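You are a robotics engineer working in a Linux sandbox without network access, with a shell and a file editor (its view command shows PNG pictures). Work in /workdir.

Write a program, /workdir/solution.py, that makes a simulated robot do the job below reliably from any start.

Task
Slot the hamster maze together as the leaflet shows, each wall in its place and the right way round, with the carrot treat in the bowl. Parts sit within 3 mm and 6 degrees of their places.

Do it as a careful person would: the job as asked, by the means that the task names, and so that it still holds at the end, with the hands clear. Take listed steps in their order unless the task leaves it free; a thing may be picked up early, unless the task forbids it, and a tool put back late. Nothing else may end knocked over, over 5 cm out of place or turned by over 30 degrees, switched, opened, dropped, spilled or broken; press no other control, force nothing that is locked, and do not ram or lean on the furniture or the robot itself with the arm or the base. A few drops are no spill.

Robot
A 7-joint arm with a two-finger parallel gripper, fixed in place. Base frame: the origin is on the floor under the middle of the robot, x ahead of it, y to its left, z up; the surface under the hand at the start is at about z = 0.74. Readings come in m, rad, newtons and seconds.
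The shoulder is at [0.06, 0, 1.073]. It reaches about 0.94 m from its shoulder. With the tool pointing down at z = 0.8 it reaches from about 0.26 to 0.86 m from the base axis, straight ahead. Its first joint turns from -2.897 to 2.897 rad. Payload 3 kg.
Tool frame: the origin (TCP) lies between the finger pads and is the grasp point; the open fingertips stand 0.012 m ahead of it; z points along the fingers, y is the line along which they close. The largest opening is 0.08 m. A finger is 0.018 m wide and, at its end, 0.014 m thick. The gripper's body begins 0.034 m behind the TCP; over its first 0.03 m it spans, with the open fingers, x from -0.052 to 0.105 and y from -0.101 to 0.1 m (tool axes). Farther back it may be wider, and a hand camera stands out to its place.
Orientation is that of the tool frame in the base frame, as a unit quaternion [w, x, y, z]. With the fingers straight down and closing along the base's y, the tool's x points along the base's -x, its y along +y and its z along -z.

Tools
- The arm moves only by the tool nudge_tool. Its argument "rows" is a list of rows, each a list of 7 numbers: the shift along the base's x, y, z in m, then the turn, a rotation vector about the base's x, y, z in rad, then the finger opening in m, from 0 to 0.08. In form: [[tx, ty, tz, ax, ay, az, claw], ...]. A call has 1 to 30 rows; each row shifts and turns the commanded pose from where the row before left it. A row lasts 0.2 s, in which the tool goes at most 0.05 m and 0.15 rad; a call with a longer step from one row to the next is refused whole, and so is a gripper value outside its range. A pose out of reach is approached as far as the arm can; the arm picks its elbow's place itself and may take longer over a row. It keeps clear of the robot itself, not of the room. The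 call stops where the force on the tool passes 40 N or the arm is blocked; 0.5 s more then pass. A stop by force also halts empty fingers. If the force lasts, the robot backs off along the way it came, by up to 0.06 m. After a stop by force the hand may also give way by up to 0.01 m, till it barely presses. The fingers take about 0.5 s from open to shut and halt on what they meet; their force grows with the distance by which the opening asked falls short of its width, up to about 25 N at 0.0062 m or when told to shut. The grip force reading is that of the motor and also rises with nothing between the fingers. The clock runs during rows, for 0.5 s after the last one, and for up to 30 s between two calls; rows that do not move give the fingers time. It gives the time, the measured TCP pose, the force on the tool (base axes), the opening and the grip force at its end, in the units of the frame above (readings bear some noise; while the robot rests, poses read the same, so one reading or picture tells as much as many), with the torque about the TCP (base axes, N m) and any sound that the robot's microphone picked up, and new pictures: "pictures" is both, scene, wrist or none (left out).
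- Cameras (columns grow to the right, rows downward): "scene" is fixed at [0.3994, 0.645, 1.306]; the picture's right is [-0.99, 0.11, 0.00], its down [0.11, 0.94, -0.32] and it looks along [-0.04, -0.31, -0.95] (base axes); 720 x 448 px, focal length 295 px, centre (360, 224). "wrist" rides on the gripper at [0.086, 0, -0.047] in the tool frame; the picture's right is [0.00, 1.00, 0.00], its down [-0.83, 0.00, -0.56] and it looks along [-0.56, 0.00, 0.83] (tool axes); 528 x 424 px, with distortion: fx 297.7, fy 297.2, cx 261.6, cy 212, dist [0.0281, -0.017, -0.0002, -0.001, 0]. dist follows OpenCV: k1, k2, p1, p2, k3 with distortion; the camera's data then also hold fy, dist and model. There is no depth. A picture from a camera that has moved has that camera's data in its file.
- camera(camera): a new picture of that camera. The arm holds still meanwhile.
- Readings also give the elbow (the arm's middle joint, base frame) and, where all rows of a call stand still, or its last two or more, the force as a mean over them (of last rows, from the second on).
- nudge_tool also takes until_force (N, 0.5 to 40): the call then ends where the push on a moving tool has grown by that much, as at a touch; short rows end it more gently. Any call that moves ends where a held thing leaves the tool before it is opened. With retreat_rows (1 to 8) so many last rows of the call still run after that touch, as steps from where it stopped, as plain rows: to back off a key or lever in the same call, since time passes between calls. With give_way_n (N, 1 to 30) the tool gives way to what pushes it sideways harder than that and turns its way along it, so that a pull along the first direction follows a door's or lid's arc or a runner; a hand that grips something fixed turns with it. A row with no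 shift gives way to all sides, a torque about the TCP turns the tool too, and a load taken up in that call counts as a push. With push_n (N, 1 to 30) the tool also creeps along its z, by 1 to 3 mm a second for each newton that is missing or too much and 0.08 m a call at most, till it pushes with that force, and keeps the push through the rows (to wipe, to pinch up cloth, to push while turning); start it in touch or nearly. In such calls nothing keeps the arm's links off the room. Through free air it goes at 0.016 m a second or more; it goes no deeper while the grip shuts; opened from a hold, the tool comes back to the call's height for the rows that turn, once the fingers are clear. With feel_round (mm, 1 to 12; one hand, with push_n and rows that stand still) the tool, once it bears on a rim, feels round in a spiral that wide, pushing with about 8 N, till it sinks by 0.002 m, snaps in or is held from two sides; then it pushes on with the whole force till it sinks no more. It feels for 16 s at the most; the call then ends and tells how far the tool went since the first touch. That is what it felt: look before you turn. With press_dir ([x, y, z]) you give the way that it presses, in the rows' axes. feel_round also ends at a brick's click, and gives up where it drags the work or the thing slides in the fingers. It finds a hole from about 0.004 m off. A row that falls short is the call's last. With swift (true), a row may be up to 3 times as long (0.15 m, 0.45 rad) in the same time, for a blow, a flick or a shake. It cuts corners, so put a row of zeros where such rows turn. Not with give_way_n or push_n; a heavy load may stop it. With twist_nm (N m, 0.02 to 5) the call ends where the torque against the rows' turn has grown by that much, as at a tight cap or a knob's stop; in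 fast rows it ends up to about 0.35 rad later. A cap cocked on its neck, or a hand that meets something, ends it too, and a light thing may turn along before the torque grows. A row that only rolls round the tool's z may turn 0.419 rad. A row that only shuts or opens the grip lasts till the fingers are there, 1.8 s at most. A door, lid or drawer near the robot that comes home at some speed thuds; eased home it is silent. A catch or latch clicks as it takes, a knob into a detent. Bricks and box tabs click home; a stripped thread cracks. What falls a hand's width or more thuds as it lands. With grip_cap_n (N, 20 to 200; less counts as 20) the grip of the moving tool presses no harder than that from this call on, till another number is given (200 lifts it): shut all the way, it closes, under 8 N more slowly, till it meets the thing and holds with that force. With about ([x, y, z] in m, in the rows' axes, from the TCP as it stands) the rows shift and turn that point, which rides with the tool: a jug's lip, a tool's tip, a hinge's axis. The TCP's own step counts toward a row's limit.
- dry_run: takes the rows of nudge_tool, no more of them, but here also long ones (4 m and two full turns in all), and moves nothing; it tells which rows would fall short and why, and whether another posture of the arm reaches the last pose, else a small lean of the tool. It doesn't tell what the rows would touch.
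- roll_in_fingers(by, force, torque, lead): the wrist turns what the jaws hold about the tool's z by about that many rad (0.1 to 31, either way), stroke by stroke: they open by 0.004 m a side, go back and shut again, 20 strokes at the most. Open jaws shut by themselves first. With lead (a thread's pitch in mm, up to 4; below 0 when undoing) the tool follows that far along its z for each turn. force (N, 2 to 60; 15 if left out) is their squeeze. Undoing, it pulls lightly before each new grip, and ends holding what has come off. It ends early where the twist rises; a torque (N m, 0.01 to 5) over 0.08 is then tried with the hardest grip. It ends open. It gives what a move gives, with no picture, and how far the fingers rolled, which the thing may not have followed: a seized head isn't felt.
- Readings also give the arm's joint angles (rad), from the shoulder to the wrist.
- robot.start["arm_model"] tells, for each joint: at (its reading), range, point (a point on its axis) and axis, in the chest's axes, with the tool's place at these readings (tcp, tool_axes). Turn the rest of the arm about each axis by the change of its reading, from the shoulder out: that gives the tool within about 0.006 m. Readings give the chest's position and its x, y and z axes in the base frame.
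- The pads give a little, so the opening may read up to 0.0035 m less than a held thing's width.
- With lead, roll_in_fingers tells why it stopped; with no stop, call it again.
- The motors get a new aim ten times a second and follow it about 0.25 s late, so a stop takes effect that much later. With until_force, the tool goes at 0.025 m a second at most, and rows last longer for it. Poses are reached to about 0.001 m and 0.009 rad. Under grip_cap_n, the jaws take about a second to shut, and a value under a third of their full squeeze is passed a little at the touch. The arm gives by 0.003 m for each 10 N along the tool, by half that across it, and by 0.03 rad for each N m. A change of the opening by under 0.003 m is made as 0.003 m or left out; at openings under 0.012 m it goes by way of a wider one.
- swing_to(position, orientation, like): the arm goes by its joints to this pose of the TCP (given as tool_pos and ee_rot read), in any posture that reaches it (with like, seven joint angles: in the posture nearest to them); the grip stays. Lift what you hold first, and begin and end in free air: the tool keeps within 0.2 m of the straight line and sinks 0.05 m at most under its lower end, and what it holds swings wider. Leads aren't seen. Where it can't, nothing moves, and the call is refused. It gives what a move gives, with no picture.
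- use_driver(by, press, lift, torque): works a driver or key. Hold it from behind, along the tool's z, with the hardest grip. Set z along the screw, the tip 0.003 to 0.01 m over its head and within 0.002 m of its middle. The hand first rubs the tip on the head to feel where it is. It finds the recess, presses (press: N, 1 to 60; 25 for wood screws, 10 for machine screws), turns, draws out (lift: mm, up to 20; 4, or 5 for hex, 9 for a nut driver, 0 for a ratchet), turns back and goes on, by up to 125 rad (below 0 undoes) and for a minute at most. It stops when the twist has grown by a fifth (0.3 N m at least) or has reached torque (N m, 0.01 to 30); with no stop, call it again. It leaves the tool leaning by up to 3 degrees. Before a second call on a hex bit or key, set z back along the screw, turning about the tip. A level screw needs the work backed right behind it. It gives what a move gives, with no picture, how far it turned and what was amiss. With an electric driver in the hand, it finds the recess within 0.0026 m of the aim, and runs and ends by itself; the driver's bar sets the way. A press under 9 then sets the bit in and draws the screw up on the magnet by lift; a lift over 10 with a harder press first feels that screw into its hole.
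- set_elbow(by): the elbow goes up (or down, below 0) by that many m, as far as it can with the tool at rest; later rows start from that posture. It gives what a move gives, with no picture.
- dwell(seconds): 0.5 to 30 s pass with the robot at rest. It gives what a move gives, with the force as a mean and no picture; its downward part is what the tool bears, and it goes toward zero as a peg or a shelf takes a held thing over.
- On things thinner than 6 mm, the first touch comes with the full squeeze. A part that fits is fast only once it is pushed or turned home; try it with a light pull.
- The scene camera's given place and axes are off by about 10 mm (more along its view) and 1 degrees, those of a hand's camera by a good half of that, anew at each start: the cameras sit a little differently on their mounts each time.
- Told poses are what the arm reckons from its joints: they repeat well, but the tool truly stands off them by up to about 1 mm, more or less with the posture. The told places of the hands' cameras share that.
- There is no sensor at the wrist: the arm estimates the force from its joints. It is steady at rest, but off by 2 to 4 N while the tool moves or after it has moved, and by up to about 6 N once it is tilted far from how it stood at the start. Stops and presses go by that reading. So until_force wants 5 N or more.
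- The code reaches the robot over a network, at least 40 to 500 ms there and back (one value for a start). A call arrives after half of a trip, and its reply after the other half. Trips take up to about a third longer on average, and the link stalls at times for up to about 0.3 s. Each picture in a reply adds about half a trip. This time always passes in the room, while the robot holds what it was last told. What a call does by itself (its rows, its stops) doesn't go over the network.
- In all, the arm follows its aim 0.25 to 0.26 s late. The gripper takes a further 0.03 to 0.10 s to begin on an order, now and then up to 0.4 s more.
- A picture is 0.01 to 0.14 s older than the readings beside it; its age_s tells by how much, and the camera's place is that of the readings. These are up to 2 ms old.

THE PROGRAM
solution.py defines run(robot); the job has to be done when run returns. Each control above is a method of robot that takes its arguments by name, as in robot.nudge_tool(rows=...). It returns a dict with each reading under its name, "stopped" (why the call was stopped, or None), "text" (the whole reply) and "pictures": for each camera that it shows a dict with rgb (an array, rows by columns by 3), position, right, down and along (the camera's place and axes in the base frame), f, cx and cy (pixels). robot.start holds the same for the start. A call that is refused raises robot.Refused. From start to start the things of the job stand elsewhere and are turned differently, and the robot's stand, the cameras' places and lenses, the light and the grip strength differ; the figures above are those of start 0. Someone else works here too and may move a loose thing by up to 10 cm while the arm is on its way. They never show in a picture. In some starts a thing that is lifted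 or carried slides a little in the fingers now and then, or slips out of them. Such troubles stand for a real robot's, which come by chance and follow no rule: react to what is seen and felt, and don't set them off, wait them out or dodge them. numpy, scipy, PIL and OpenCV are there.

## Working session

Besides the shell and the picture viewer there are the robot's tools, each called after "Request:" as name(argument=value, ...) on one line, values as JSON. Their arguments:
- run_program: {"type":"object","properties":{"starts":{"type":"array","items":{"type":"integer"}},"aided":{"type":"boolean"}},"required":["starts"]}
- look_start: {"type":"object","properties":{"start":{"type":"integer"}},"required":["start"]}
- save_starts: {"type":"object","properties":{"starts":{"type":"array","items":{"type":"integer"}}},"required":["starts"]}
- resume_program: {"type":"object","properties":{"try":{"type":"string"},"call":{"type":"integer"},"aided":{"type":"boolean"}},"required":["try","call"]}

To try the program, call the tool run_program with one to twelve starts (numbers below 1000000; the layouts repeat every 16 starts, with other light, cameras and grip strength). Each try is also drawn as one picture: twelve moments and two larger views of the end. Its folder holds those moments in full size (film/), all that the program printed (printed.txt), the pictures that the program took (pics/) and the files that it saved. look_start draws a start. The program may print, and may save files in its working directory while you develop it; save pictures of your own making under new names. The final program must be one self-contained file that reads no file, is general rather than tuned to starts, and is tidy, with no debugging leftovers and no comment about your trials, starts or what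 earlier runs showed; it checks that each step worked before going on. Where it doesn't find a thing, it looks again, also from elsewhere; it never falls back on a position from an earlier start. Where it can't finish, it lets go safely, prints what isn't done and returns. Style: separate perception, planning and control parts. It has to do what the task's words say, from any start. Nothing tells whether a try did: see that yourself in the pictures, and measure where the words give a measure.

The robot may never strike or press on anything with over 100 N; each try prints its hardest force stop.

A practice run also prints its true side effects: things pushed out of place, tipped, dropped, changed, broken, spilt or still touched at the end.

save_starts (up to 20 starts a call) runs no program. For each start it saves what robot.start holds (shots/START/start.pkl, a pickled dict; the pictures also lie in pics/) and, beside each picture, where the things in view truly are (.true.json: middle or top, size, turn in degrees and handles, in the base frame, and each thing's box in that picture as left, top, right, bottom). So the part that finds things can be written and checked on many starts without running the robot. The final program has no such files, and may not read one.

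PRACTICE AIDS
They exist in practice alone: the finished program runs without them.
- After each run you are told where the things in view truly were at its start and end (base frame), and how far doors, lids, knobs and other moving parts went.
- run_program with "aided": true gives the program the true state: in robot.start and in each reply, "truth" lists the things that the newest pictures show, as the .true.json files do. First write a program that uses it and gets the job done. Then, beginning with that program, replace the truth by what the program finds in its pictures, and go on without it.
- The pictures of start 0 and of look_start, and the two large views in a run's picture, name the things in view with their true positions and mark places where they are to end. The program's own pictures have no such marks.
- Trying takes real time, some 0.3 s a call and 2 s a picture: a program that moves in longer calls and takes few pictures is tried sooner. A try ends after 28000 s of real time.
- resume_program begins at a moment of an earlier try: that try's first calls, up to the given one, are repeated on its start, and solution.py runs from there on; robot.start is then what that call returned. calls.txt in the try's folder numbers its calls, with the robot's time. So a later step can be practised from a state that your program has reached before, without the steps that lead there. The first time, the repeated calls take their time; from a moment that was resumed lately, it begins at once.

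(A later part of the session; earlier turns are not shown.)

```bash
cd /workdir && sed -n 278,312p src/40_parts.py && sed -n 1,330p src/70_job.py
```

```text
def carrot_in_bowl(carrot, view, bowl):
    """Whether enough orange shows in the mouth of the bowl."""
    mouth = np.vstack([Outline.circle(BOWL_HEIGHT * EZ, radius, count).points
                       for radius, count in ((0.003, 6), (0.007, 14), (0.011, 22))])
    pixels = view.picture.project(view.eye, apply(bowl, mouth))
    return sample(colour_mask(carrot, view.picture.rgb).astype(np.float32), pixels[None]).mean() > 0.1


def face_points(frame, eye, xs, zs):
    """Points on the face of a wall that is turned to the camera."""
    side = np.sign(apply(inverse(frame), eye[:3, 3])[1]) * (THICKNESS / 2 + 1e-4)
    return apply(frame, np.stack(np.meshgrid(xs, side, zs), axis=-1).reshape(-1, 3))


def wall_colour(view, shape, frame):
    xs = np.add.outer(shape.bays, (-0.015, -0.005, 0.005, 0.015)).ravel()
    points = face_points(frame, view.eye, xs, shape.height - np.array([0.008, 0.013]))
    return hues(np.median(view.colours(points), axis=0))


def right_way_round(wall, view, frame):
    """The wall's pose, or that pose turned end for end, whichever puts its doorways where they show."""
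    shape, marks = wall.shape, []
    for bay in shape.bays:
        z = shape.door_height - np.array([0.005, 0.008, 0.011])
        door, card = (np.log(np.maximum(view.colours(face_points(frame, view.eye, bay + np.array(xs), z)), 0) + 4)
                      for xs in ((-0.006, 0.0, 0.006), (-0.024, 0.024)))
        change = np.median(door, axis=0) - np.median(card, axis=0)
        marks.append(np.linalg.norm(change - 0.7 * change.mean()))
    turned_round = np.dot(marks, wall.doors[::-1]) > np.dot(marks, wall.doors) + 0.15
    return frame @ pose(rotvec=np.pi * EZ) if turned_round else frame


def place_in_slot(views, shape, slot):
    """Finds how far along its slot a racked wall stands, by its ends and slits. Also gives their share found."""
# ----------------------------------------------------------------------------------------------
# The job
# ----------------------------------------------------------------------------------------------

FLOOR_VIEWS = [viewpoint((0, -0.02, 0), 0.30, 0, -10 * DEG), viewpoint((0.11, -0.04, 0), 0.27, 0, -25 * DEG),
               viewpoint((-0.11, -0.04, 0), 0.27, 0, -25 * DEG), viewpoint((0, -0.02, 0), 0.22, 90 * DEG),
               viewpoint((0, -0.02, 0), 0.22, -45 * DEG)]
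RACK_VIEWS = {LONG: camera_at((-0.303, -0.09, 0.235)), CROSS: camera_at((0.14, 0.0, 0.195), -90 * DEG)}
OVERVIEWS = {shape: [viewpoint((x, 0.01, 0), 0.40, 0, lean * DEG, swing * DEG)
                     for lean, swing in ((-3, 16), (-22, -16))]
             for shape, x in ((LONG, -0.15), (CROSS, 0.13))}
SEARCH_PLACES = np.array([(x, y, BOARD_Z) for y in (-0.15, 0.05) for x in (-0.22, 0.17, 0.0, -0.42, 0.38)])
ATTEMPTS = 18
SEATED, SWING_HEIGHT = 0.0025, 0.35


class Job:
    """Builds the maze. It keeps track of where each part is, and has perception, planning and the arm work together.

    `latest` holds the overviews that are still up to date, and `before` those from before a wall was moved.
    """

    def __init__(self, robot):
        self.start = robot.start
        self.arm, self.reach = Arm(robot), Reach(robot.start)
        self.parts, self.done = leaflet_parts(), []
        self.survey = self.held = None
        self.latest, self.before = {}, {}
        kinds = (self.walls(LONG), RACKS[LONG]), (self.walls(CROSS), RACKS[CROSS]), (self.posts(), POST_STANDS)
        for kind, frames in kinds:
            for part, frame in zip(kind, frames):
                part.frame = frame

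    def walls(self, shape):
        return [part for part in self.parts if isinstance(part, Wall) and part.shape is shape]

    def posts(self):
        return [part for part in self.parts if isinstance(part, Post)]

    def others(self, *parts):
        return [box for other in self.parts if other not in parts and other.frame is not None
                for box in other.boxes(other.frame)]

    def alike(self, post):
        return [wall_box(wall.shape, wall.frame, 0.002) for wall in self.walls(LONG) + self.walls(CROSS)
                if wall.colour == post.colour]

    def obstacles(self, part=None):
        return fixed_boxes() + self.others(part)

    # Getting about

    def way_to(self, goal):
        """The way up, across and down to a pose, over everything on the board.

        Small parts would roll off the table if they fell far or near its edge. So the bowl and the carrot are
        carried low, and a post over the middle of the board.
        """
        arm, part = self.arm, self.held and self.held.part
        corners = [arm.aim, goal]
        if isinstance(part, Post) and abs(goal[0, 3] - arm.aim[0, 3]) > 0.05:
            inner = [shifted(tool, max(-0.01 - tool[1, 3], 0) * EY) for tool in corners]
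            corners[1:1] = [tool for tool in inner if self.reach.joints(at_height(tool, 0.22)) is not None]
        way = [arm.aim] + [tool for leg in pairwise(corners) for tool in self.reach.route(*leg, 0.015)]
        sags = (0, self.held.sag) if part else ()
        load = [box for sag in sags for box in part.boxes(shifted(self.held.in_hand, sag * EZ))]
        heights = travel_heights(way, arm.opening, load, self.obstacles(part))
        if isinstance(part, (Bowl, Carrot)):
            return [at_height(tool, z) for tool, z in zip(way, ndimage.maximum_filter1d(heights, 5))] + [goal]
        corners = [at_height(tool, max(heights.max(), tool[2, 3])) for tool in corners]
        return [corners[0]] + [tool for leg in pairwise(corners) for tool in self.reach.route(*leg)] + [goal]

    def travel(self, goal):
        """Goes to a pose. If a joint comes to its end on the way, the arm is lifted and swung into a better posture."""
        arm = self.arm
        stopped = arm.move(*self.way_to(goal), rest=2)
        if stopped == arm.OUT_OF_REACH and (above := self.reach.easy(at_height(goal, SWING_HEIGHT))) is not None:
            arm.move(*self.reach.lifted(arm.joints, SWING_HEIGHT))
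            if arm.tool[2, 3] > SWING_HEIGHT - 0.08:
                arm.swing(above, self.reach.joints(above))
                stopped = arm.move(*self.way_to(goal), rest=2)
        if stopped:
            raise Trouble(f"the arm was stopped on its way ({stopped})")
        arm.settle()

    def go_to_look(self, tools):
        """Goes to the first of these poses that can be reached, or near it."""
        for tool in tools:
            tool = self.reach.easy(tool)
            if tool is not None:
                least, = travel_heights([tool], self.arm.opening, [], self.obstacles())
                return self.travel(at_height(tool, max(tool[2, 3], least)))
        raise Trouble("a place to look from is out of reach")

    def look(self, part=None):
        return self.survey.sighted(self.survey.view(self.arm.look(), self.others(part)))

    def look_at(self, point, distance, yaw, part=None, swing=0.0):
        """A view of a point, with the wrist near a given yaw, from where nothing known is in the way if that can be."""
        tools = [viewpoint(point, distance, yaw + turn * DEG, lean * DEG, swing)
                 for lean in (0, -24) for turn in (0, 30, -30, 60, -60, 90, -90)]
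        around = point + 0.01 * np.array([EX, -EX, EY, -EY])
        self.go_to_look(sorted(tools, key=lambda tool: hidden(self.others(part), tool @ MOUNT, around).sum()))
        return self.look(part)

    def look_twice(self, part, distance):
        point, yaw = apply(part.frame, part.middle), yaw_of(self.arm.aim)
        return [self.look_at(point, distance, yaw, part, swing * DEG) for swing in (-20, 20)]

    def overview(self, rack, part=None):
        """Two views of the maze and a rack, always from the same places. They also show whether anything has slid."""
        pictures = []
        for tool in OVERVIEWS[rack]:
            self.go_to_look([tool])
            pictures.append(self.arm.look())
        move = self.survey.follow(pictures, self.others(part))
        self.set_board(self.survey.board)
        for placed in self.done:
            placed.frame = move @ placed.frame
        self.latest = {rack: [self.survey.view(picture, self.others(part)) for picture in pictures]}
        return [self.survey.sighted(view) for view in self.latest[rack]]

    # Finding things

    def set_board(self, board):
        self.arm.frame = self.reach.board = board

    def find_maze_floor(self):
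        """Finds the board roughly in the first pictures, and then exactly from several places over the maze floor."""
        arm = self.arm
        pictures = [Picture(self.start["pictures"][name], arm.gap) for name in ("scene", "wrist")]
        self.set_board(find_board(pictures, arm.tool))
        for _ in range(3):
            pictures = []
            for tool in FLOOR_VIEWS:
                self.go_to_look([tool, FLOOR_VIEWS[0]])
                pictures.append(arm.look())
                if len(pictures) == 1:
                    self.set_board(match_floor(pictures[0], arm.frame))
            boards = [arm.frame @ pose(grooves * (GROOVE_Y[1] - GROOVE_Y[0]) * EY) for grooves in (0, -1, 1)]
            surveys = [Survey(pictures, board, self.others()) for board in boards]
            self.survey = max(surveys, key=lambda survey: survey.quality)
            self.set_board(self.survey.board)
            if self.survey.quality > 0.65:
                arm.skew = self.survey.skew
                return
        raise Trouble("The maze floor was not found.")

    def read_rack(self, shape):
        """Tells which wall stands where in a rack, and which way round. Of two alike, the inner one goes first."""
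        views = self.overview(shape)
        self.go_to_look([RACK_VIEWS[shape]])
        close = self.look()
        walls, slots = self.walls(shape), RACKS[shape]
        colours = np.array([wall_colour(close, shape, slot) for slot in slots])
        misfit = np.linalg.norm(np.array([PAINTS[wall.colour] for wall in walls])[:, None] - colours, axis=2)
        in_order = np.outer(range(len(walls)), range(len(slots)))
        for wall, k in zip(walls, linear_sum_assignment(misfit - 1e-6 * in_order)[1]):
            wall.frame = slots[k]
        for wall in walls:
            for view in views + [close]:
                view.blockers = self.others(wall) + finger_boxes(view.tool, view.picture.gap, 0.001)
            frame, _ = place_in_slot(views + [close], shape, wall.frame)
            wall.frame = wall.rest = right_way_round(wall, close, frame)

    def read_stands(self):
        """Tells which post is in which stand."""
        self.go_to_look([viewpoint(np.mean([stand[:3, 3] for stand in POST_STANDS], axis=0) + 0.066 * EZ, 0.22)])
        view = self.look()
        redness = [hues(view.colours(apply(stand, POST_HEAD_Z * EZ))[0])[0] for stand in POST_STANDS]
        for post in self.posts():
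            post.frame = POST_STANDS[(np.argmax if post.colour == "red" else np.argmin)(redness)]

    def find_small(self, part, near):
        """Looks for the bowl, the carrot or a post, first near a point and then all over the board."""
        locate = {Bowl: locate_bowl, Carrot: locate_carrot, Post: locate_post}[type(part)]
        for place in sorted(SEARCH_PLACES, key=lambda place: np.linalg.norm(place - near)):
            views = []
            for swing in (-12, 12) if isinstance(part, Post) else (0,):
                self.go_to_look([viewpoint(place, 0.3 + 0.04 * isinstance(part, Post), swing=swing * DEG)])
                views.append(self.look(part))
            spots = head_spots(part, self.alike(part), *views) if isinstance(part, Post) else ground_spots(part, *views)
            for spot in spots[:3]:
                close = [self.look_at(spot, 0.18, 30 * DEG, part, swing * DEG) for swing in (-15, 15)]
                frame, share = locate(part, views + close, spot)
                if share > 0.4:
                    return frame
        return None

    def read_slot(self, wall, slot):
        """The pose of a wall that stands in a rack slot."""
        views = self.overview(wall.shape, wall)
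        self.go_to_look([RACK_VIEWS[wall.shape]])
        return place_in_slot(views + [self.look(wall)], wall.shape, slot)[0]

    def find_wall(self, wall):
        """Looks for a wall where it came from, and then wherever its paint newly shows."""
        for rack, before in self.before.items():
            views = self.overview(rack, wall)
            if rack is wall.shape and still_there(wall, views, before):
                return self.read_slot(wall, slot_at(wall.rest))
            rough = search_wall(wall, views, before)
            frame = self.look_over(wall, views, rough) if on_table(rough[:3, 3]) else None
            if frame is not None:
                return frame if slot_at(frame) is None else self.read_slot(wall, slot_at(frame))
        return None

    def look_over(self, wall, views, rough):
        """The pose of a wall that is near a rough pose, from these views and closer ones, or None."""
        for yaw, enough in ((30, 0.65), (-60, 0.45)):
            middle = apply(rough, wall.middle)
            views += [self.look_at(middle, 0.27, yaw * DEG, wall, swing * DEG) for swing in (-22, 22)]
            frame, share = locate_wall(wall, views, rough)
            if share > enough:
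                return frame
        return None

    def find(self, part):
        """Finds a part again, beginning where it was last seen."""
        last, part.frame = part.frame, None
        if last is not None and not isinstance(part, Wall):
            self.overview(LONG)
        near = SEARCH_PLACES[int(isinstance(part, Carrot))] if last is None else apply(last, part.middle)
        part.frame = self.find_wall(part) if isinstance(part, Wall) else self.find_small(part, near)
        if part.frame is None:
            raise Trouble(f"the {part.name} was not found")

    def check(self, part):
        """Looks whether a part is where it was left, and notes its pose. Returns whether it is."""
        if isinstance(part, Carrot):
            bowl = self.parts[0]
            return carrot_in_bowl(part, self.look_at(part.frame[:3, 3], 0.16, yaw_of(self.arm.aim), part), bowl.frame)
        views = self.overview(part.shape, part) if isinstance(part, Wall) else self.look_twice(part, 0.17)
        frame, share = confirm(part, views, part.frame)
        if share > 0.3:
            part.frame = frame
        return share > 0.3

    # Moving a part

    def clasp(self, part):
        if self.arm.grip(0.0):
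            raise Trouble(f"the {part.name} stood in the way of a finger")
        if not part.least_gap < self.arm.gap < 1.5 * part.width:
            raise Trouble(f"the {part.name} is not in the fingers")

    def take(self, part, hold):
        """Grips a part and lifts it a little. A part that is not held in a rack is first checked to be still there."""
        arm, self.latest = self.arm, {}
        arm.opening = open_width(part)
        self.travel(shifted(part.frame @ hold, 0.042 * (part.frame[:3, 2] if isinstance(part, Wall) else EZ)))
        if not isinstance(part, Wall):
            view = self.survey.view(arm.look(), self.others(part))
            if view.shows(box_points(part.boxes(part.frame)[-1], 0.005)).mean() > 0.8:
                spread = (0.001, 0.001, 0.0003, 0, 0, 0)
                frame, share = fit_pose(cues_of(part, [view]), [part.frame], spread, part.middle)
                if share < 0.3:
                    raise Trouble(f"the {part.name} is no longer where it was")
                part.frame = frame
                arm.move(shifted(frame @ hold, 0.030 * EZ), rest=0)
        if arm.move(part.frame @ hold, pace=0.01, until_force=6):
            raise Trouble(f"the fingers met something at the {part.name}")
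        self.clasp(part)
        if not isinstance(part, Wall):
            part.rest = as_held(part, part.frame, hold)
        self.held = follow(part, self.survey.view(arm.look(), []))
        arm.move(shifted(arm.aim, way_out(part)), pace=0.008, rest=0)

    def carry_over(self, goal, height):
        self.travel(shifted(goal, (height + self.held.sag + 0.01) * EZ) @ inverse(self.held.in_hand))

    def release(self, frame):
        arm, part, self.held = self.arm, self.held.part, None
        part.frame = frame
        arm.grip(max(arm.gap, part.width) + LOOSE)
        arm.move(shifted(arm.aim, 0.04 * EZ), pace=0.01, rest=0)

    def sight_load(self):
        """Where the held part is now."""
        part = self.held.part
        if self.arm.gap < part.least_gap:
            raise Trouble("it slipped out of the fingers")
        view = self.survey.view(self.arm.look(), self.others(part))
        if not self.held.measure(view):
            raise Trouble("it slid in the fingers")
        frame = view.tool @ self.held.in_hand
        view.blockers += part.boxes(frame)
        over_floor = ground_level(frame[:3, 3]) == 0
        part.frame = self.survey.sighted(view, floor=over_floor, rails=not over_floor).tool @ self.held.in_hand
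        return part.frame

    def bring(self, target, rounds):
        """Moves the held part to a pose, by sight."""
        arm = self.arm
        for _ in range(rounds):
            frame = self.sight_load()
            shift, turn = difference(target, frame)
            if np.abs(shift[:2]).max() < 0.0003 and np.abs(turn).max() < 0.15 * DEG and abs(shift[2]) < 0.002:
                break
            if arm.move(shifted(turned(arm.aim, turn, frame[:3, 3]), shift), pace=0.015, rest=2, until_force=12):
                raise Trouble("it met something on its way")

    # Setting a part into its place

    def work_in(self, goal, along, across):
        """Rubs the held part to and fro under a light push so that it drops in."""
        tool, yaw = self.arm.aim, 0.3 * across / 0.1 * isinstance(self.held.part, Wall)
        steps = [(0, across, 0), (along, 0, yaw), (0, -across, 0), (-along, 0, -yaw), (0, across / 2, 0), (0, 0, 0)]
        way = [shifted(turned(tool, turn * EZ, goal[:3, 3]), goal[:3, :2] @ (x, y)) for x, y, turn in steps]
        self.arm.rub(way, 5.0)

    def rises(self, goal):
        """How far each lower corner of the held part is above its place."""
        part = self.held.part
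        if isinstance(part, Wall):
            return apply(inverse(goal) @ self.sight_load(), np.outer((-1, 1), part.shape.half * EX))[:, 2]
        return np.full(2, (self.arm.tool @ self.held.in_hand)[2, 3] - goal[2, 3])

    def sink(self, goal, entry):
        """Pushes the held part down into its place for as long as it makes headway. Returns its corners' rises."""
        arm, part = self.arm, self.held.part
        force, rises = 9.0 if isinstance(part, Wall) else 6.0, np.full(2, np.inf)
        for tries_left in (3, 2, 1, 0):
            seated = (goal @ inverse(self.held.in_hand))[2, 3]
            if arm.aim[2, 3] < seated + 0.025 or not arm.lower(seated + 0.008, force):
                arm.lower(seated - 0.005, force, pace=0.002)
            before, rises = rises, self.rises(goal)
            caught_on_end = entry < 0.02 and np.ptp(rises) > 0.004
            stuck = rises.sum() > before.sum() - 0.002 and not caught_on_end
            if rises.max() < SEATED or isinstance(part, Post) or stuck or not tries_left:
```

```bash
cd /workdir && sed -n 330,710p src/70_job.py
```

```text
            if rises.max() < SEATED or isinstance(part, Post) or stuck or not tries_left:
                break
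            if caught_on_end:
                nudge = (0.0012 * np.sign(rises[0] - rises[1]), 0, 0.004)
                arm.move(shifted(arm.aim, goal[:3, :3] @ nudge), rest=2)
            elif rises.max() < min(entry - 0.004, 0.025):
                self.work_in(goal, 0.0005, 0.0005)
            else:
                self.work_in(goal, 0.0012, 0.0015)
        return rises

    def seat(self, goal, entry):
        """Sets the held part, from above, into a place that it enters by `entry`. Returns the pose it has got to.

        A wall that sticks deep in the other walls' slits is left there, as drawing it out would lift them too.
        """
        arm, part = self.arm, self.held.part
        hover = shifted(goal, (entry + 0.004) * EZ)
        for along, across in np.array(part.aims) * MM:
            self.bring(hover @ pose((along, across, 0)), 3)
            if isinstance(part, Carrot):
                arm.lower((goal @ inverse(self.held.in_hand))[2, 3])
                return goal
            rises = self.sink(goal, entry)
            if rises.max() < (SEATED if isinstance(part, Wall) else entry / 2):
                return goal
            if rises.max() < entry / 3 or rises.min() < SEATED and rises.max() < min(entry, 0.012) - 0.0015:
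                return part.frame
            arm.move(shifted(arm.aim, (entry + 0.008 - rises.min()) * EZ), pace=0.01, rest=2)
        if isinstance(part, Wall):
            self.overview(part.shape, part)
        raise Trouble(f"the {part.name} does not go into its place")

    def press_home(self, wall):
        """Presses on a wall that stands too high in its place, its higher end first, and feels how high it is then."""
        arm, home, rises = self.arm, nearest_home(wall, self.survey.floor), []
        arm.opening = 0.0
        spots = [(wall.shape.bays[k], 0, wall.shape.height + FINGERTIP) for k in (0, -1)]
        for spot in sorted(spots, key=lambda spot: -apply(wall.frame, spot)[2]):
            top = apply(home, spot)
            tool = min((tool_down(top, yaw * DEG) for yaw in range(-135, 180, 45)),
                       key=lambda tool: strain(shifted(tool, 0.004 * EZ), [0.0], self.obstacles(wall), self.reach)
                       + awkward(tool, self.reach))
            self.travel(at_height(tool, apply(wall.frame, spot)[2] + 0.02))
            arm.lower(top[2] - 0.004, 12.0)
            arm.press(15.0)
            rises.append(arm.tool[2, 3] - top[2])
            arm.move(shifted(arm.aim, 0.02 * EZ), rest=0)
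        wall.frame = shifted(home, max(*rises, 0.0) * EZ)

    def straighten(self, post):
        """Sets a post that leans in its hole upright, by shutting the fingers on its head."""
        arm, home = self.arm, nearest_home(post, self.survey.floor)
        yaw = np.arctan2(post.frame[1, 2], post.frame[0, 2])
        tool = min((tool_down(apply(home, POST_HEAD_Z * EZ), yaw + turn) for turn in (0, np.pi)),
                   key=lambda tool: awkward(tool, self.reach))
        arm.opening = post.width + 0.024
        self.travel(shifted(tool, 0.04 * EZ))
        miss = difference(arm.aim, self.look().tool)[0]
        arm.move(shifted(tool, miss), pace=0.01, until_force=6)
        arm.grip(0.0)
        arm.grip(post.width + LOOSE)
        arm.move(shifted(arm.aim, 0.04 * EZ), pace=0.01, rest=0)
        post.frame = home

    def plan_home(self, part):
        candidates = [(cost, hold) for cost, hold in holds(part) if in_sight(part, hold)]
        return plan_carry(part, candidates, homes(part, self.survey.floor), self.obstacles(part), self.reach)

    def carry_home(self, part, hold, goal):
        self.take(part, hold)
        self.carry_over(goal, part.entry)
        self.release(self.seat(goal, part.entry))

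    # After a mishap

    def handy_slots(self, wall):
        """The free rack slots, first those from which a wall can be carried home."""
        def rank(slot):
            return self.planned_at(wall, slot, self.plan_home) is None, np.linalg.norm(slot[:2, 3])

        return sorted(free_slots(wall, self.others(wall)), key=rank)

    def rack(self):
        """Stands the held wall in the rack. It is first pressed on a rail, which sets it level in the fingers."""
        arm, wall, depth = self.arm, self.held.part, RAIL_Z - BOARD_Z
        in_hands = self.held.in_hand, self.held.gripped
        for along, in_hand, slot in product((0, 0.02, -0.02), in_hands, self.handy_slots(wall)):
            self.held.in_hand, hold, slot = in_hand, inverse(in_hand), slot @ pose(along * EX)
            if feasible(slot @ hold, [wall.width + LOOSE], self.obstacles(wall), self.reach):
                break
        else:
            raise Trouble(f"no slot can be reached with the {wall.name}")
        on_rail = slot @ pose((0, np.mean(RAIL_SIDES), depth))
        self.carry_over(on_rail, 0.0)
        arm.lower((on_rail @ hold)[2, 3] - 0.012, 6.0)
        arm.press(10.0)
        view = self.survey.view(arm.look(), [])
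        wall.frame = on_rail
        self.held = follow(wall, view)
        arm.move(shifted(arm.aim, 0.008 * EZ), pace=0.008, rest=2)
        self.seat(slot, depth)
        self.release(slot)
        wall.frame = self.read_slot(wall, slot)

    def set_down(self):
        """Lowers the held part where it is until it rests on something, and lets go."""
        arm = self.arm
        arm.lower((at_height(self.held.part.home, TABLE_Z) @ inverse(self.held.in_hand))[2, 3], 5.0)
        self.release(arm.tool @ self.held.in_hand)

    def put_back(self):
        """Puts a small part back where it was taken from."""
        part = self.held.part
        self.carry_over(part.rest, part.entry)
        if isinstance(part, Post) and tilt(part.rest) < 10 * DEG:
            self.release(self.seat(part.rest, part.entry + 0.002))
        else:
            self.set_down()

    def let_go(self):
        """Frees the hand after a mishap. Returns whether the part's place is known afterwards."""
        arm, part = self.arm, self.held and self.held.part
        try:
            if isinstance(part, Wall) and part.least_gap < arm.gap < 1.5 * part.width:
                self.rack()
                return True
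            if part and arm.gap > part.least_gap:
                (self.set_down if isinstance(part, Wall) else self.put_back)()
        except Trouble as trouble:
            print(f"{part.name}: {trouble}")
            if self.held and arm.gap > part.least_gap:
                self.set_down()
        if self.held:
            part.frame, self.held = arm.tool @ self.held.in_hand, None
        arm.grip(min(arm.gap + 0.02, WIDE_OPEN))
        arm.move(at_height(arm.aim, max(arm.aim[2, 3], 0.16)))
        return False

    # Small parts that can't be taken where they are

    def planned_at(self, part, frame, plan):
        """The plan that there would be for a part if it were at another pose."""
        frame, part.frame = part.frame, frame
        result = plan(part)
        part.frame = frame
        return result

    def rake(self, part, plan):
        """Slides a small part to a place for which there is a plan, with a post that then goes back where it was."""
        arm = self.arm
        post = min((post for post in self.posts() if post is not part),
                   key=lambda post: np.linalg.norm(post.frame[:3, 3] - part.frame[:3, 3]))
        obstacles = fixed_boxes() + self.others(part, post)
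        rakes = list(islice(plan_rakes(part, post, obstacles, self.reach), 12))
        if not rakes:
            raise Trouble(f"the {part.name} can't be reached")
        hold, way, end = next((rake for rake in rakes if self.planned_at(part, rake[2], plan)), rakes[0])
        self.take(post, hold)
        self.carry_over(way[0], BOWL_HEIGHT)
        self.bring(shifted(way[0], (BOWL_HEIGHT + 0.01) * EZ), 2)
        if not arm.lower((way[0] @ inverse(self.held.in_hand))[2, 3]):
            arm.move(*(shifted(arm.aim, frame[:3, 3] - way[0][:3, 3]) for frame in way[1:]), pace=0.03, until_force=7)
            part.frame = end
        self.put_back()

    def rearrange(self, part, plan):
        """Puts a part down anew as planned, or first slides it to where that can be done."""
        planned = plan(part)
        if planned:
            hold, goal = planned
            self.take(part, hold)
            self.travel(shifted(goal @ inverse(self.held.in_hand), 0.015 * EZ))
            self.set_down()
        else:
            self.rake(part, plan)
        return False

    # Fallen walls

    def plan_pinch(self, wall):
        return plan_pinch(wall, free_slots(wall, self.others(wall)), self.obstacles(wall), self.reach)

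    def plan_lifting(self, wall, holds_of):
        @cache
        def places():
            return [place for place in trestle_places(wall, self.survey.floor, obstacles)
                    if self.planned_at(wall, place, self.plan_pinch)]

        obstacles = self.obstacles(wall)
        return plan_lifting(holds_of(wall, obstacles), places, obstacles, self.reach) if lying(wall.frame) else None

    def lift_clear(self):
        """Raises the held wall a little, and aside if it would catch on something on its way up."""
        arm, wall = self.arm, self.held.part
        raised = shifted(arm.aim, 0.015 * EZ)
        aside = way_up(raised, arm.gap, wall_box(wall.shape, self.held.in_hand), self.obstacles(wall))
        if arm.move(raised, shifted(raised, aside + 0.005 * EZ), pace=0.008, until_force=6):
            raise Trouble(f"the {wall.name} is caught on something")

    def pinch(self, wall, tool, opening, hold):
        """Takes a fallen wall by its faces and stands it in the rack. It lines up with the fingers as they rise."""
        arm = self.arm
        arm.opening = opening
        self.travel(shifted(tool, 0.04 * wall.frame[:3, 2]))
        if arm.move(tool, pace=0.01, until_force=6):
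            raise Trouble(f"the fingers met something at the {wall.name}")
        arm.grip(0.0)
        arm.move(shifted(tool, 0.015 * EZ), pace=0.008)
        if arm.move(shifted(arm.aim, -wall.shape.height * tool[2, 2] * EZ), pace=0.01, until_force=6):
            raise Trouble(f"the {wall.name} is caught on something")
        self.clasp(wall)
        self.held = Held(wall, inverse(hold))
        self.lift_clear()
        self.rack()

    def lay_on_trestle(self, wall, tool, hold, width, place):
        """Lifts a lying wall by its edges onto the standing walls, where it can be taken by its faces."""
        arm = self.arm
        arm.opening = edge_opening(width)
        self.travel(shifted(tool, 0.04 * EZ))
        tool = shifted(tool, difference(arm.aim, self.look(wall).tool)[0])
        if arm.move(shifted(tool, 0.008 * EZ), pace=0.01, until_force=6):
            raise Trouble(f"the fingers met something at the {wall.name}")
        arm.lower(tool[2, 3] - 0.006, 5.0, pace=0.001)
        arm.grip(0.0)
        if abs(arm.gap - width) > 0.005:
            raise Trouble(f"the {wall.name} is not in the fingers")
        self.held = Held(wall, inverse(hold))
        arm.move(shifted(arm.aim, 0.008 * EZ), pace=0.008)
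        self.lift_clear()
        self.carry_over(place, 0.0)
        self.set_down()
        self.follow_up(wall)

    def touch(self, first):
        """Brings the shut fingers down beside a fallen wall."""
        self.arm.opening = 0.0
        self.travel(shifted(first, 0.04 * EZ))
        if self.arm.move(first, pace=0.008, until_force=6):
            raise Trouble("the fingers met something on their way down")

    def back_off(self, way):
        back = shifted(self.arm.aim, -0.004 * way)
        self.arm.move(back, shifted(back, 0.04 * EZ), pace=0.01, rest=0)

    def shove(self, wall, path, end):
        """Pushes a fallen wall along with the shut fingers."""
        arm = self.arm
        self.touch(path[0])
        arm.move(*path[1:], pace=0.003, until_force=6)
        wall.frame = shifted(end, difference(arm.aim, path[-1])[0] * (1, 1, 0))
        self.back_off(unit(difference(path[1], path[0])[0]))
        self.follow_up(wall)

    def right(self, wall, arc, way):
        """Presses on the end of a wedged wall and takes it upright, so that it drops into its slot."""
        arm = self.arm
        self.touch(shifted(arc[0], -RUN_UP * way))
        arm.move(shifted(arc[0], RUN_UP * way), pace=0.002, until_force=6)
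        arm.rub([shifted(arm.aim, difference(tool, arc[0])[0]) for tool in arc[1:]], 7.0, way)
        self.back_off(way)
        self.find(wall)

    def follow_up(self, wall):
        """Looks where a fallen wall has got to after it was moved."""
        frame = self.look_over(wall, self.overview(wall.shape, wall), wall.frame)
        if frame is None:
            raise Trouble(f"the {wall.name} is not where it was put")
        wall.frame = frame

    def rescue(self, wall):
        """One step toward standing a fallen wall in its rack again: by the surest means, or a shove that allows it."""
        if CROSS not in self.before:
            self.before[CROSS] = self.overview(CROSS, wall)
        self.latest, obstacles = {}, self.obstacles(wall)
        if planned := plan_righting(wall, obstacles, self.reach):
            return self.right(wall, *planned)
        shoves = plan_shoves(wall, obstacles, self.reach)
        for plan, act in ((self.plan_pinch, self.pinch),
                          (partial(self.plan_lifting, holds_of=edge_holds), self.lay_on_trestle),
                          (partial(self.plan_lifting, holds_of=slit_holds), self.lay_on_trestle)):
            if planned := plan(wall):
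                return act(wall, *planned)
            for shove in shoves:
                if self.planned_at(wall, shove[1], plan):
                    return self.shove(wall, *shove)
        others = self.others(wall)
        at_present = openness(wall, wall.frame, others)
        shoves = [(path, end) for path, end in shoves if len(path) < 6 and openness(wall, end, others) > at_present + MM]
        if not shoves:
            raise Trouble(f"the {wall.name} can't be reached")
        self.shove(wall, *max(shoves, key=lambda shove: openness(wall, shove[1], others)))

    # The order of work

    def advance(self, part):
        """Takes one step toward bringing a part home. Returns whether its place is known afterwards."""
        obstacles = self.obstacles(part)
        if isinstance(part, (Wall, Post)) and above_home(part, self.survey.floor):
            (self.press_home if isinstance(part, Wall) else self.straighten)(part)
            return self.check(part)
        if isinstance(part, Wall):
            if slot_at(part.frame) is None:
                self.rescue(part)
                return True
            self.before, part.rest = {part.shape: self.latest.get(part.shape) or self.overview(part.shape)}, part.frame
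        if isinstance(part, Bowl) and tilt(part.frame) > 50 * DEG:
            return self.rearrange(part, lambda bowl: plan_tipping(bowl, obstacles, self.reach))
        if plan := self.plan_home(part):
            self.carry_home(part, *plan)
            return self.check(part)
        if isinstance(part, Post):
            places = [place for place in resting_places(part, obstacles)
                      if self.planned_at(part, place, self.plan_home)]
            return self.rearrange(part, lambda post: plan_carry(post, holds(post), places, obstacles, self.reach))
        if not isinstance(part, Wall):
            self.rake(part, self.plan_home)
            return False
        plan = plan_carry(part, holds(part), self.handy_slots(part)[:1], obstacles, self.reach)
        if not plan:
            raise Trouble(f"the {part.name} can't be reached")
        self.take(part, plan[0])
        self.rack()
        return True

    def fit(self, part, known=True):
        """Brings a part home, whatever happens to it on the way. Returns whether it is there."""
        known = known and part.frame is not None
        for attempt in range(ATTEMPTS + 1):
            try:
                if not known:
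                    self.find(part)
                if at_home(part, self.survey.floor):
                    return True
                if attempt < ATTEMPTS:
                    known = self.advance(part)
            except Trouble as trouble:
                print(f"{part.name}: {trouble}")
                known = self.let_go()
                if part.frame is None:
                    break
        return False

    def recheck_posts(self):
        """Work on one post can tip the other in its hole, so each is looked at again after the other was touched."""
        for post in self.posts() * 3:
            seen = self.check(post)
            if seen and at_home(post, self.survey.floor):
                return
            self.done.remove(post)
            if not self.fit(post, seen):
                return
            self.done.append(post)

    def prepare(self):
        self.find_maze_floor()
        for shape in (CROSS, LONG):
            self.read_rack(shape)
        self.read_stands()

    def build(self):
        self.prepare()
        for part in self.parts:
            if part not in self.done:
                if not self.fit(part):
                    break
                self.done.append(part)
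        else:
            self.recheck_posts()
        self.go_to_look(FLOOR_VIEWS)


def run(robot):
    job = Job(robot)
    try:
        job.build()
    except Trouble as trouble:
        print(trouble)
    left = [part.name for part in job.parts if part not in job.done]
    print(f"Not in place: {', '.join(left)}." if left else "The maze is complete.")
```

```bash
cd /workdir && cat t_fd.py t_fj.py t_ff.py; cat fj.txt | head -90
```

```text
from tl import *
import warnings,copy; warnings.simplefilter('ignore')
from multiprocessing import Pool
C=pickle.load(open('fc.pkl','rb'))
def get(n): return [k for k,c in enumerate(C) if n in c['name']]
def case(k):
    c=copy.deepcopy(C[k])
    for v in c['views']+c['before']+c['close']: v.picture.rgb=v.picture.rgb.astype(np.float32)
    return c
def errs(c,f):
    t=np.degrees(tilt(f)); return np.linalg.norm(apply(f,c['wall'].middle)-c['c'])*1000, min(abs(t-c['tilt']),abs(180-t-c['tilt']))
from t_fd import *
def one(k):
    c=case(k); w=c['wall']; V=c['views']+c['close']; t0=time.time()
    rough=search_wall(w,c['views'],c['before']); f,s=locate_wall(w,V[:4],rough); e=errs(c,f)
    out=f"{c['name']:19s}t{c['tilt']:<4}{len(V)} "+'%.0f/%.0f -> %.0f/%.0f:%.2f'%(*errs(c,rough),*e,s)
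    bad=e[0]>3.5 or e[1]>5 or s<.65 or (f[2,2]<-.5)!=(c['tilt']>120)
    if bad and len(V)>4: f,s=locate_wall(w,V,rough); out+=' -> %.0f/%.0f:%.2f'%(*errs(c,f),s)
    if bad: f,s=locate_wall(w,V,w.rest); out+=' rest-> %.0f/%.0f:%.2f'%(*errs(c,f),s)
    return bad,out+f" up{f[2,2]:.1f} {time.time()-t0:.0f}s",s
if __name__=='__main__':
    K=[k for k,c in enumerate(C) if not c['home']] if len(sys.argv)<2 else sum((get(n) for n in sys.argv[1:]),[])
    R=Pool(2).map(one,K,1); print('\n'.join(r[1] for r in R if r[0])); print(len(R),sorted(round(float(r[2]),2) for r in R if not r[0]))
from t_fe import *
def stats(w,views,before):
    out=[]; face=[]
    for v,b in zip(views,before):
        p=paint2(w,v,b); ground=v.picture.on_level(v.eye,v.picture.pixels,BOARD_Z).reshape(v.picture.rgb.shape)
        near=hidden([Box.between((-w.shape.half,-.1,0),(w.shape.half,.1,w.shape.height),w.rest)],v.eye,ground)&~hidden(v.blockers,v.eye,ground)
        stood=hidden([wall_box(w.shape,w.rest,.004)],v.eye,ground)
        m=ndimage.binary_opening((p>.6)&near&~stood,iterations=2)
        out.append(m.sum()/near.sum())
        s=w.shape; pts=face_points(w.rest, v.eye, np.add.outer(s.bays, np.arange(-0.024, 0.025, 0.004)).ravel(), np.linspace(s.door_height + 0.004, s.height - 0.004, 6))
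        pts=pts[v.shows(pts)]
        face.append(np.mean(sample(np.float32(p),v.picture.project(v.eye,pts)[None])<.15) if len(pts) else -1)
    return still_there(w,views,before),np.round(out,2),np.round(face,2)
def one(k):
    c=case(k); return stats(c['wall'],c['views'],c['before'])
if __name__=='__main__':
    K=range(len(C)); R=Pool(2).map(one,K,1)
    for k in K:
        if C[k]['home'] or R[k][1].sum()<.1: print(C[k]['name'],'HOME' if C[k]['home'] else 'fallen',C[k]['tilt'],*R[k])
    C.clear()
    for c in pickle.load(open('fw.pkl','rb')):
        r=stats(c['wall'],c['views'],c['before'])
        if not c['fallen'] or r[1].sum()<.1: print(c['name'],c['fallen'],*r)
055_0 green long   t5   6 6/4 -> 1/0:0.54 -> 1/0:0.54 rest-> 99/84:0.40 up0.0 131s
055_0 red cross    t15  6 16/2 -> 82/19:0.40 -> 100/8:0.41 rest-> 100/8:0.41 up1.0 180s
055_13 white cross t21  6 5/19 -> 2/4:0.61 -> 5/1:0.65 rest-> 5/1:0.65 up0.9 157s
055_13 red cross   t40  4 17/15 -> 5/0:0.73 rest-> 5/0:0.73 up0.8 35s
055_13 brown cross t0   6 33/25 -> 1/0:0.49 -> 1/0:0.69 rest-> 362/53:0.51 up0.6 102s
055_14 red cross   t40  4 16/15 -> 4/1:0.71 rest-> 4/1:0.73 up0.8 29s
055_3 brown cross  t0   6 3/6 -> 2/1:0.57 -> 2/1:0.55 rest-> 420/54:0.50 up-0.6 86s
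055_9 green long   t5   6 3/3 -> 2/0:0.58 -> 2/0:0.60 rest-> 163/5:0.42 up1.0 134s
059_0 green long   t0   2 21/20 -> 3/4:0.56 rest-> 20/4:0.60 up-1.0 44s
059_11 brown long  t32  6 46/30 -> 4/0:0.72 -> 1/3:0.67 rest-> 1/4:0.68 up0.8 142s
059_12 brown long  t90  6 48/56 -> 64/85:0.61 -> 1/1:0.80 rest-> 2/0:0.78 up-0.0 88s
059_13 brown long  t33  4 43/31 -> 5/3:0.65 rest-> 5/2:0.69 up0.8 88s
059_14 brown long  t90  6 47/58 -> 68/84:0.52 -> 2/1:0.79 rest-> 66/87:0.39 up-1.0 136s
059_5 blue long    t1   6 1/4 -> 2/0:0.58 -> 2/0:0.59 rest-> 31/25:0.39 up-0.9 160s
059_9 red cross    t40  4 21/15 -> 4/1:0.71 rest-> 5/0:0.72 up0.8 58s
61 [0.67, 0.68, 0.68, 0.71, 0.71, 0.72, 0.73, 0.74, 0.74, 0.74, 0.76, 0.77, 0.78, 0.78, 0.78, 0.78, 0.8, 0.8, 0.8, 0.8, 0.8, 0.81, 0.81, 0.81, 0.81, 0.82, 0.82, 0.82, 0.82, 0.83, 0.84, 0.84, 0.85, 0.85, 0.86, 0.86, 0.86, 0.86, 0.89, 0.89, 0.89, 0.9, 0.9, 0.91, 0.91, 0.93]
```

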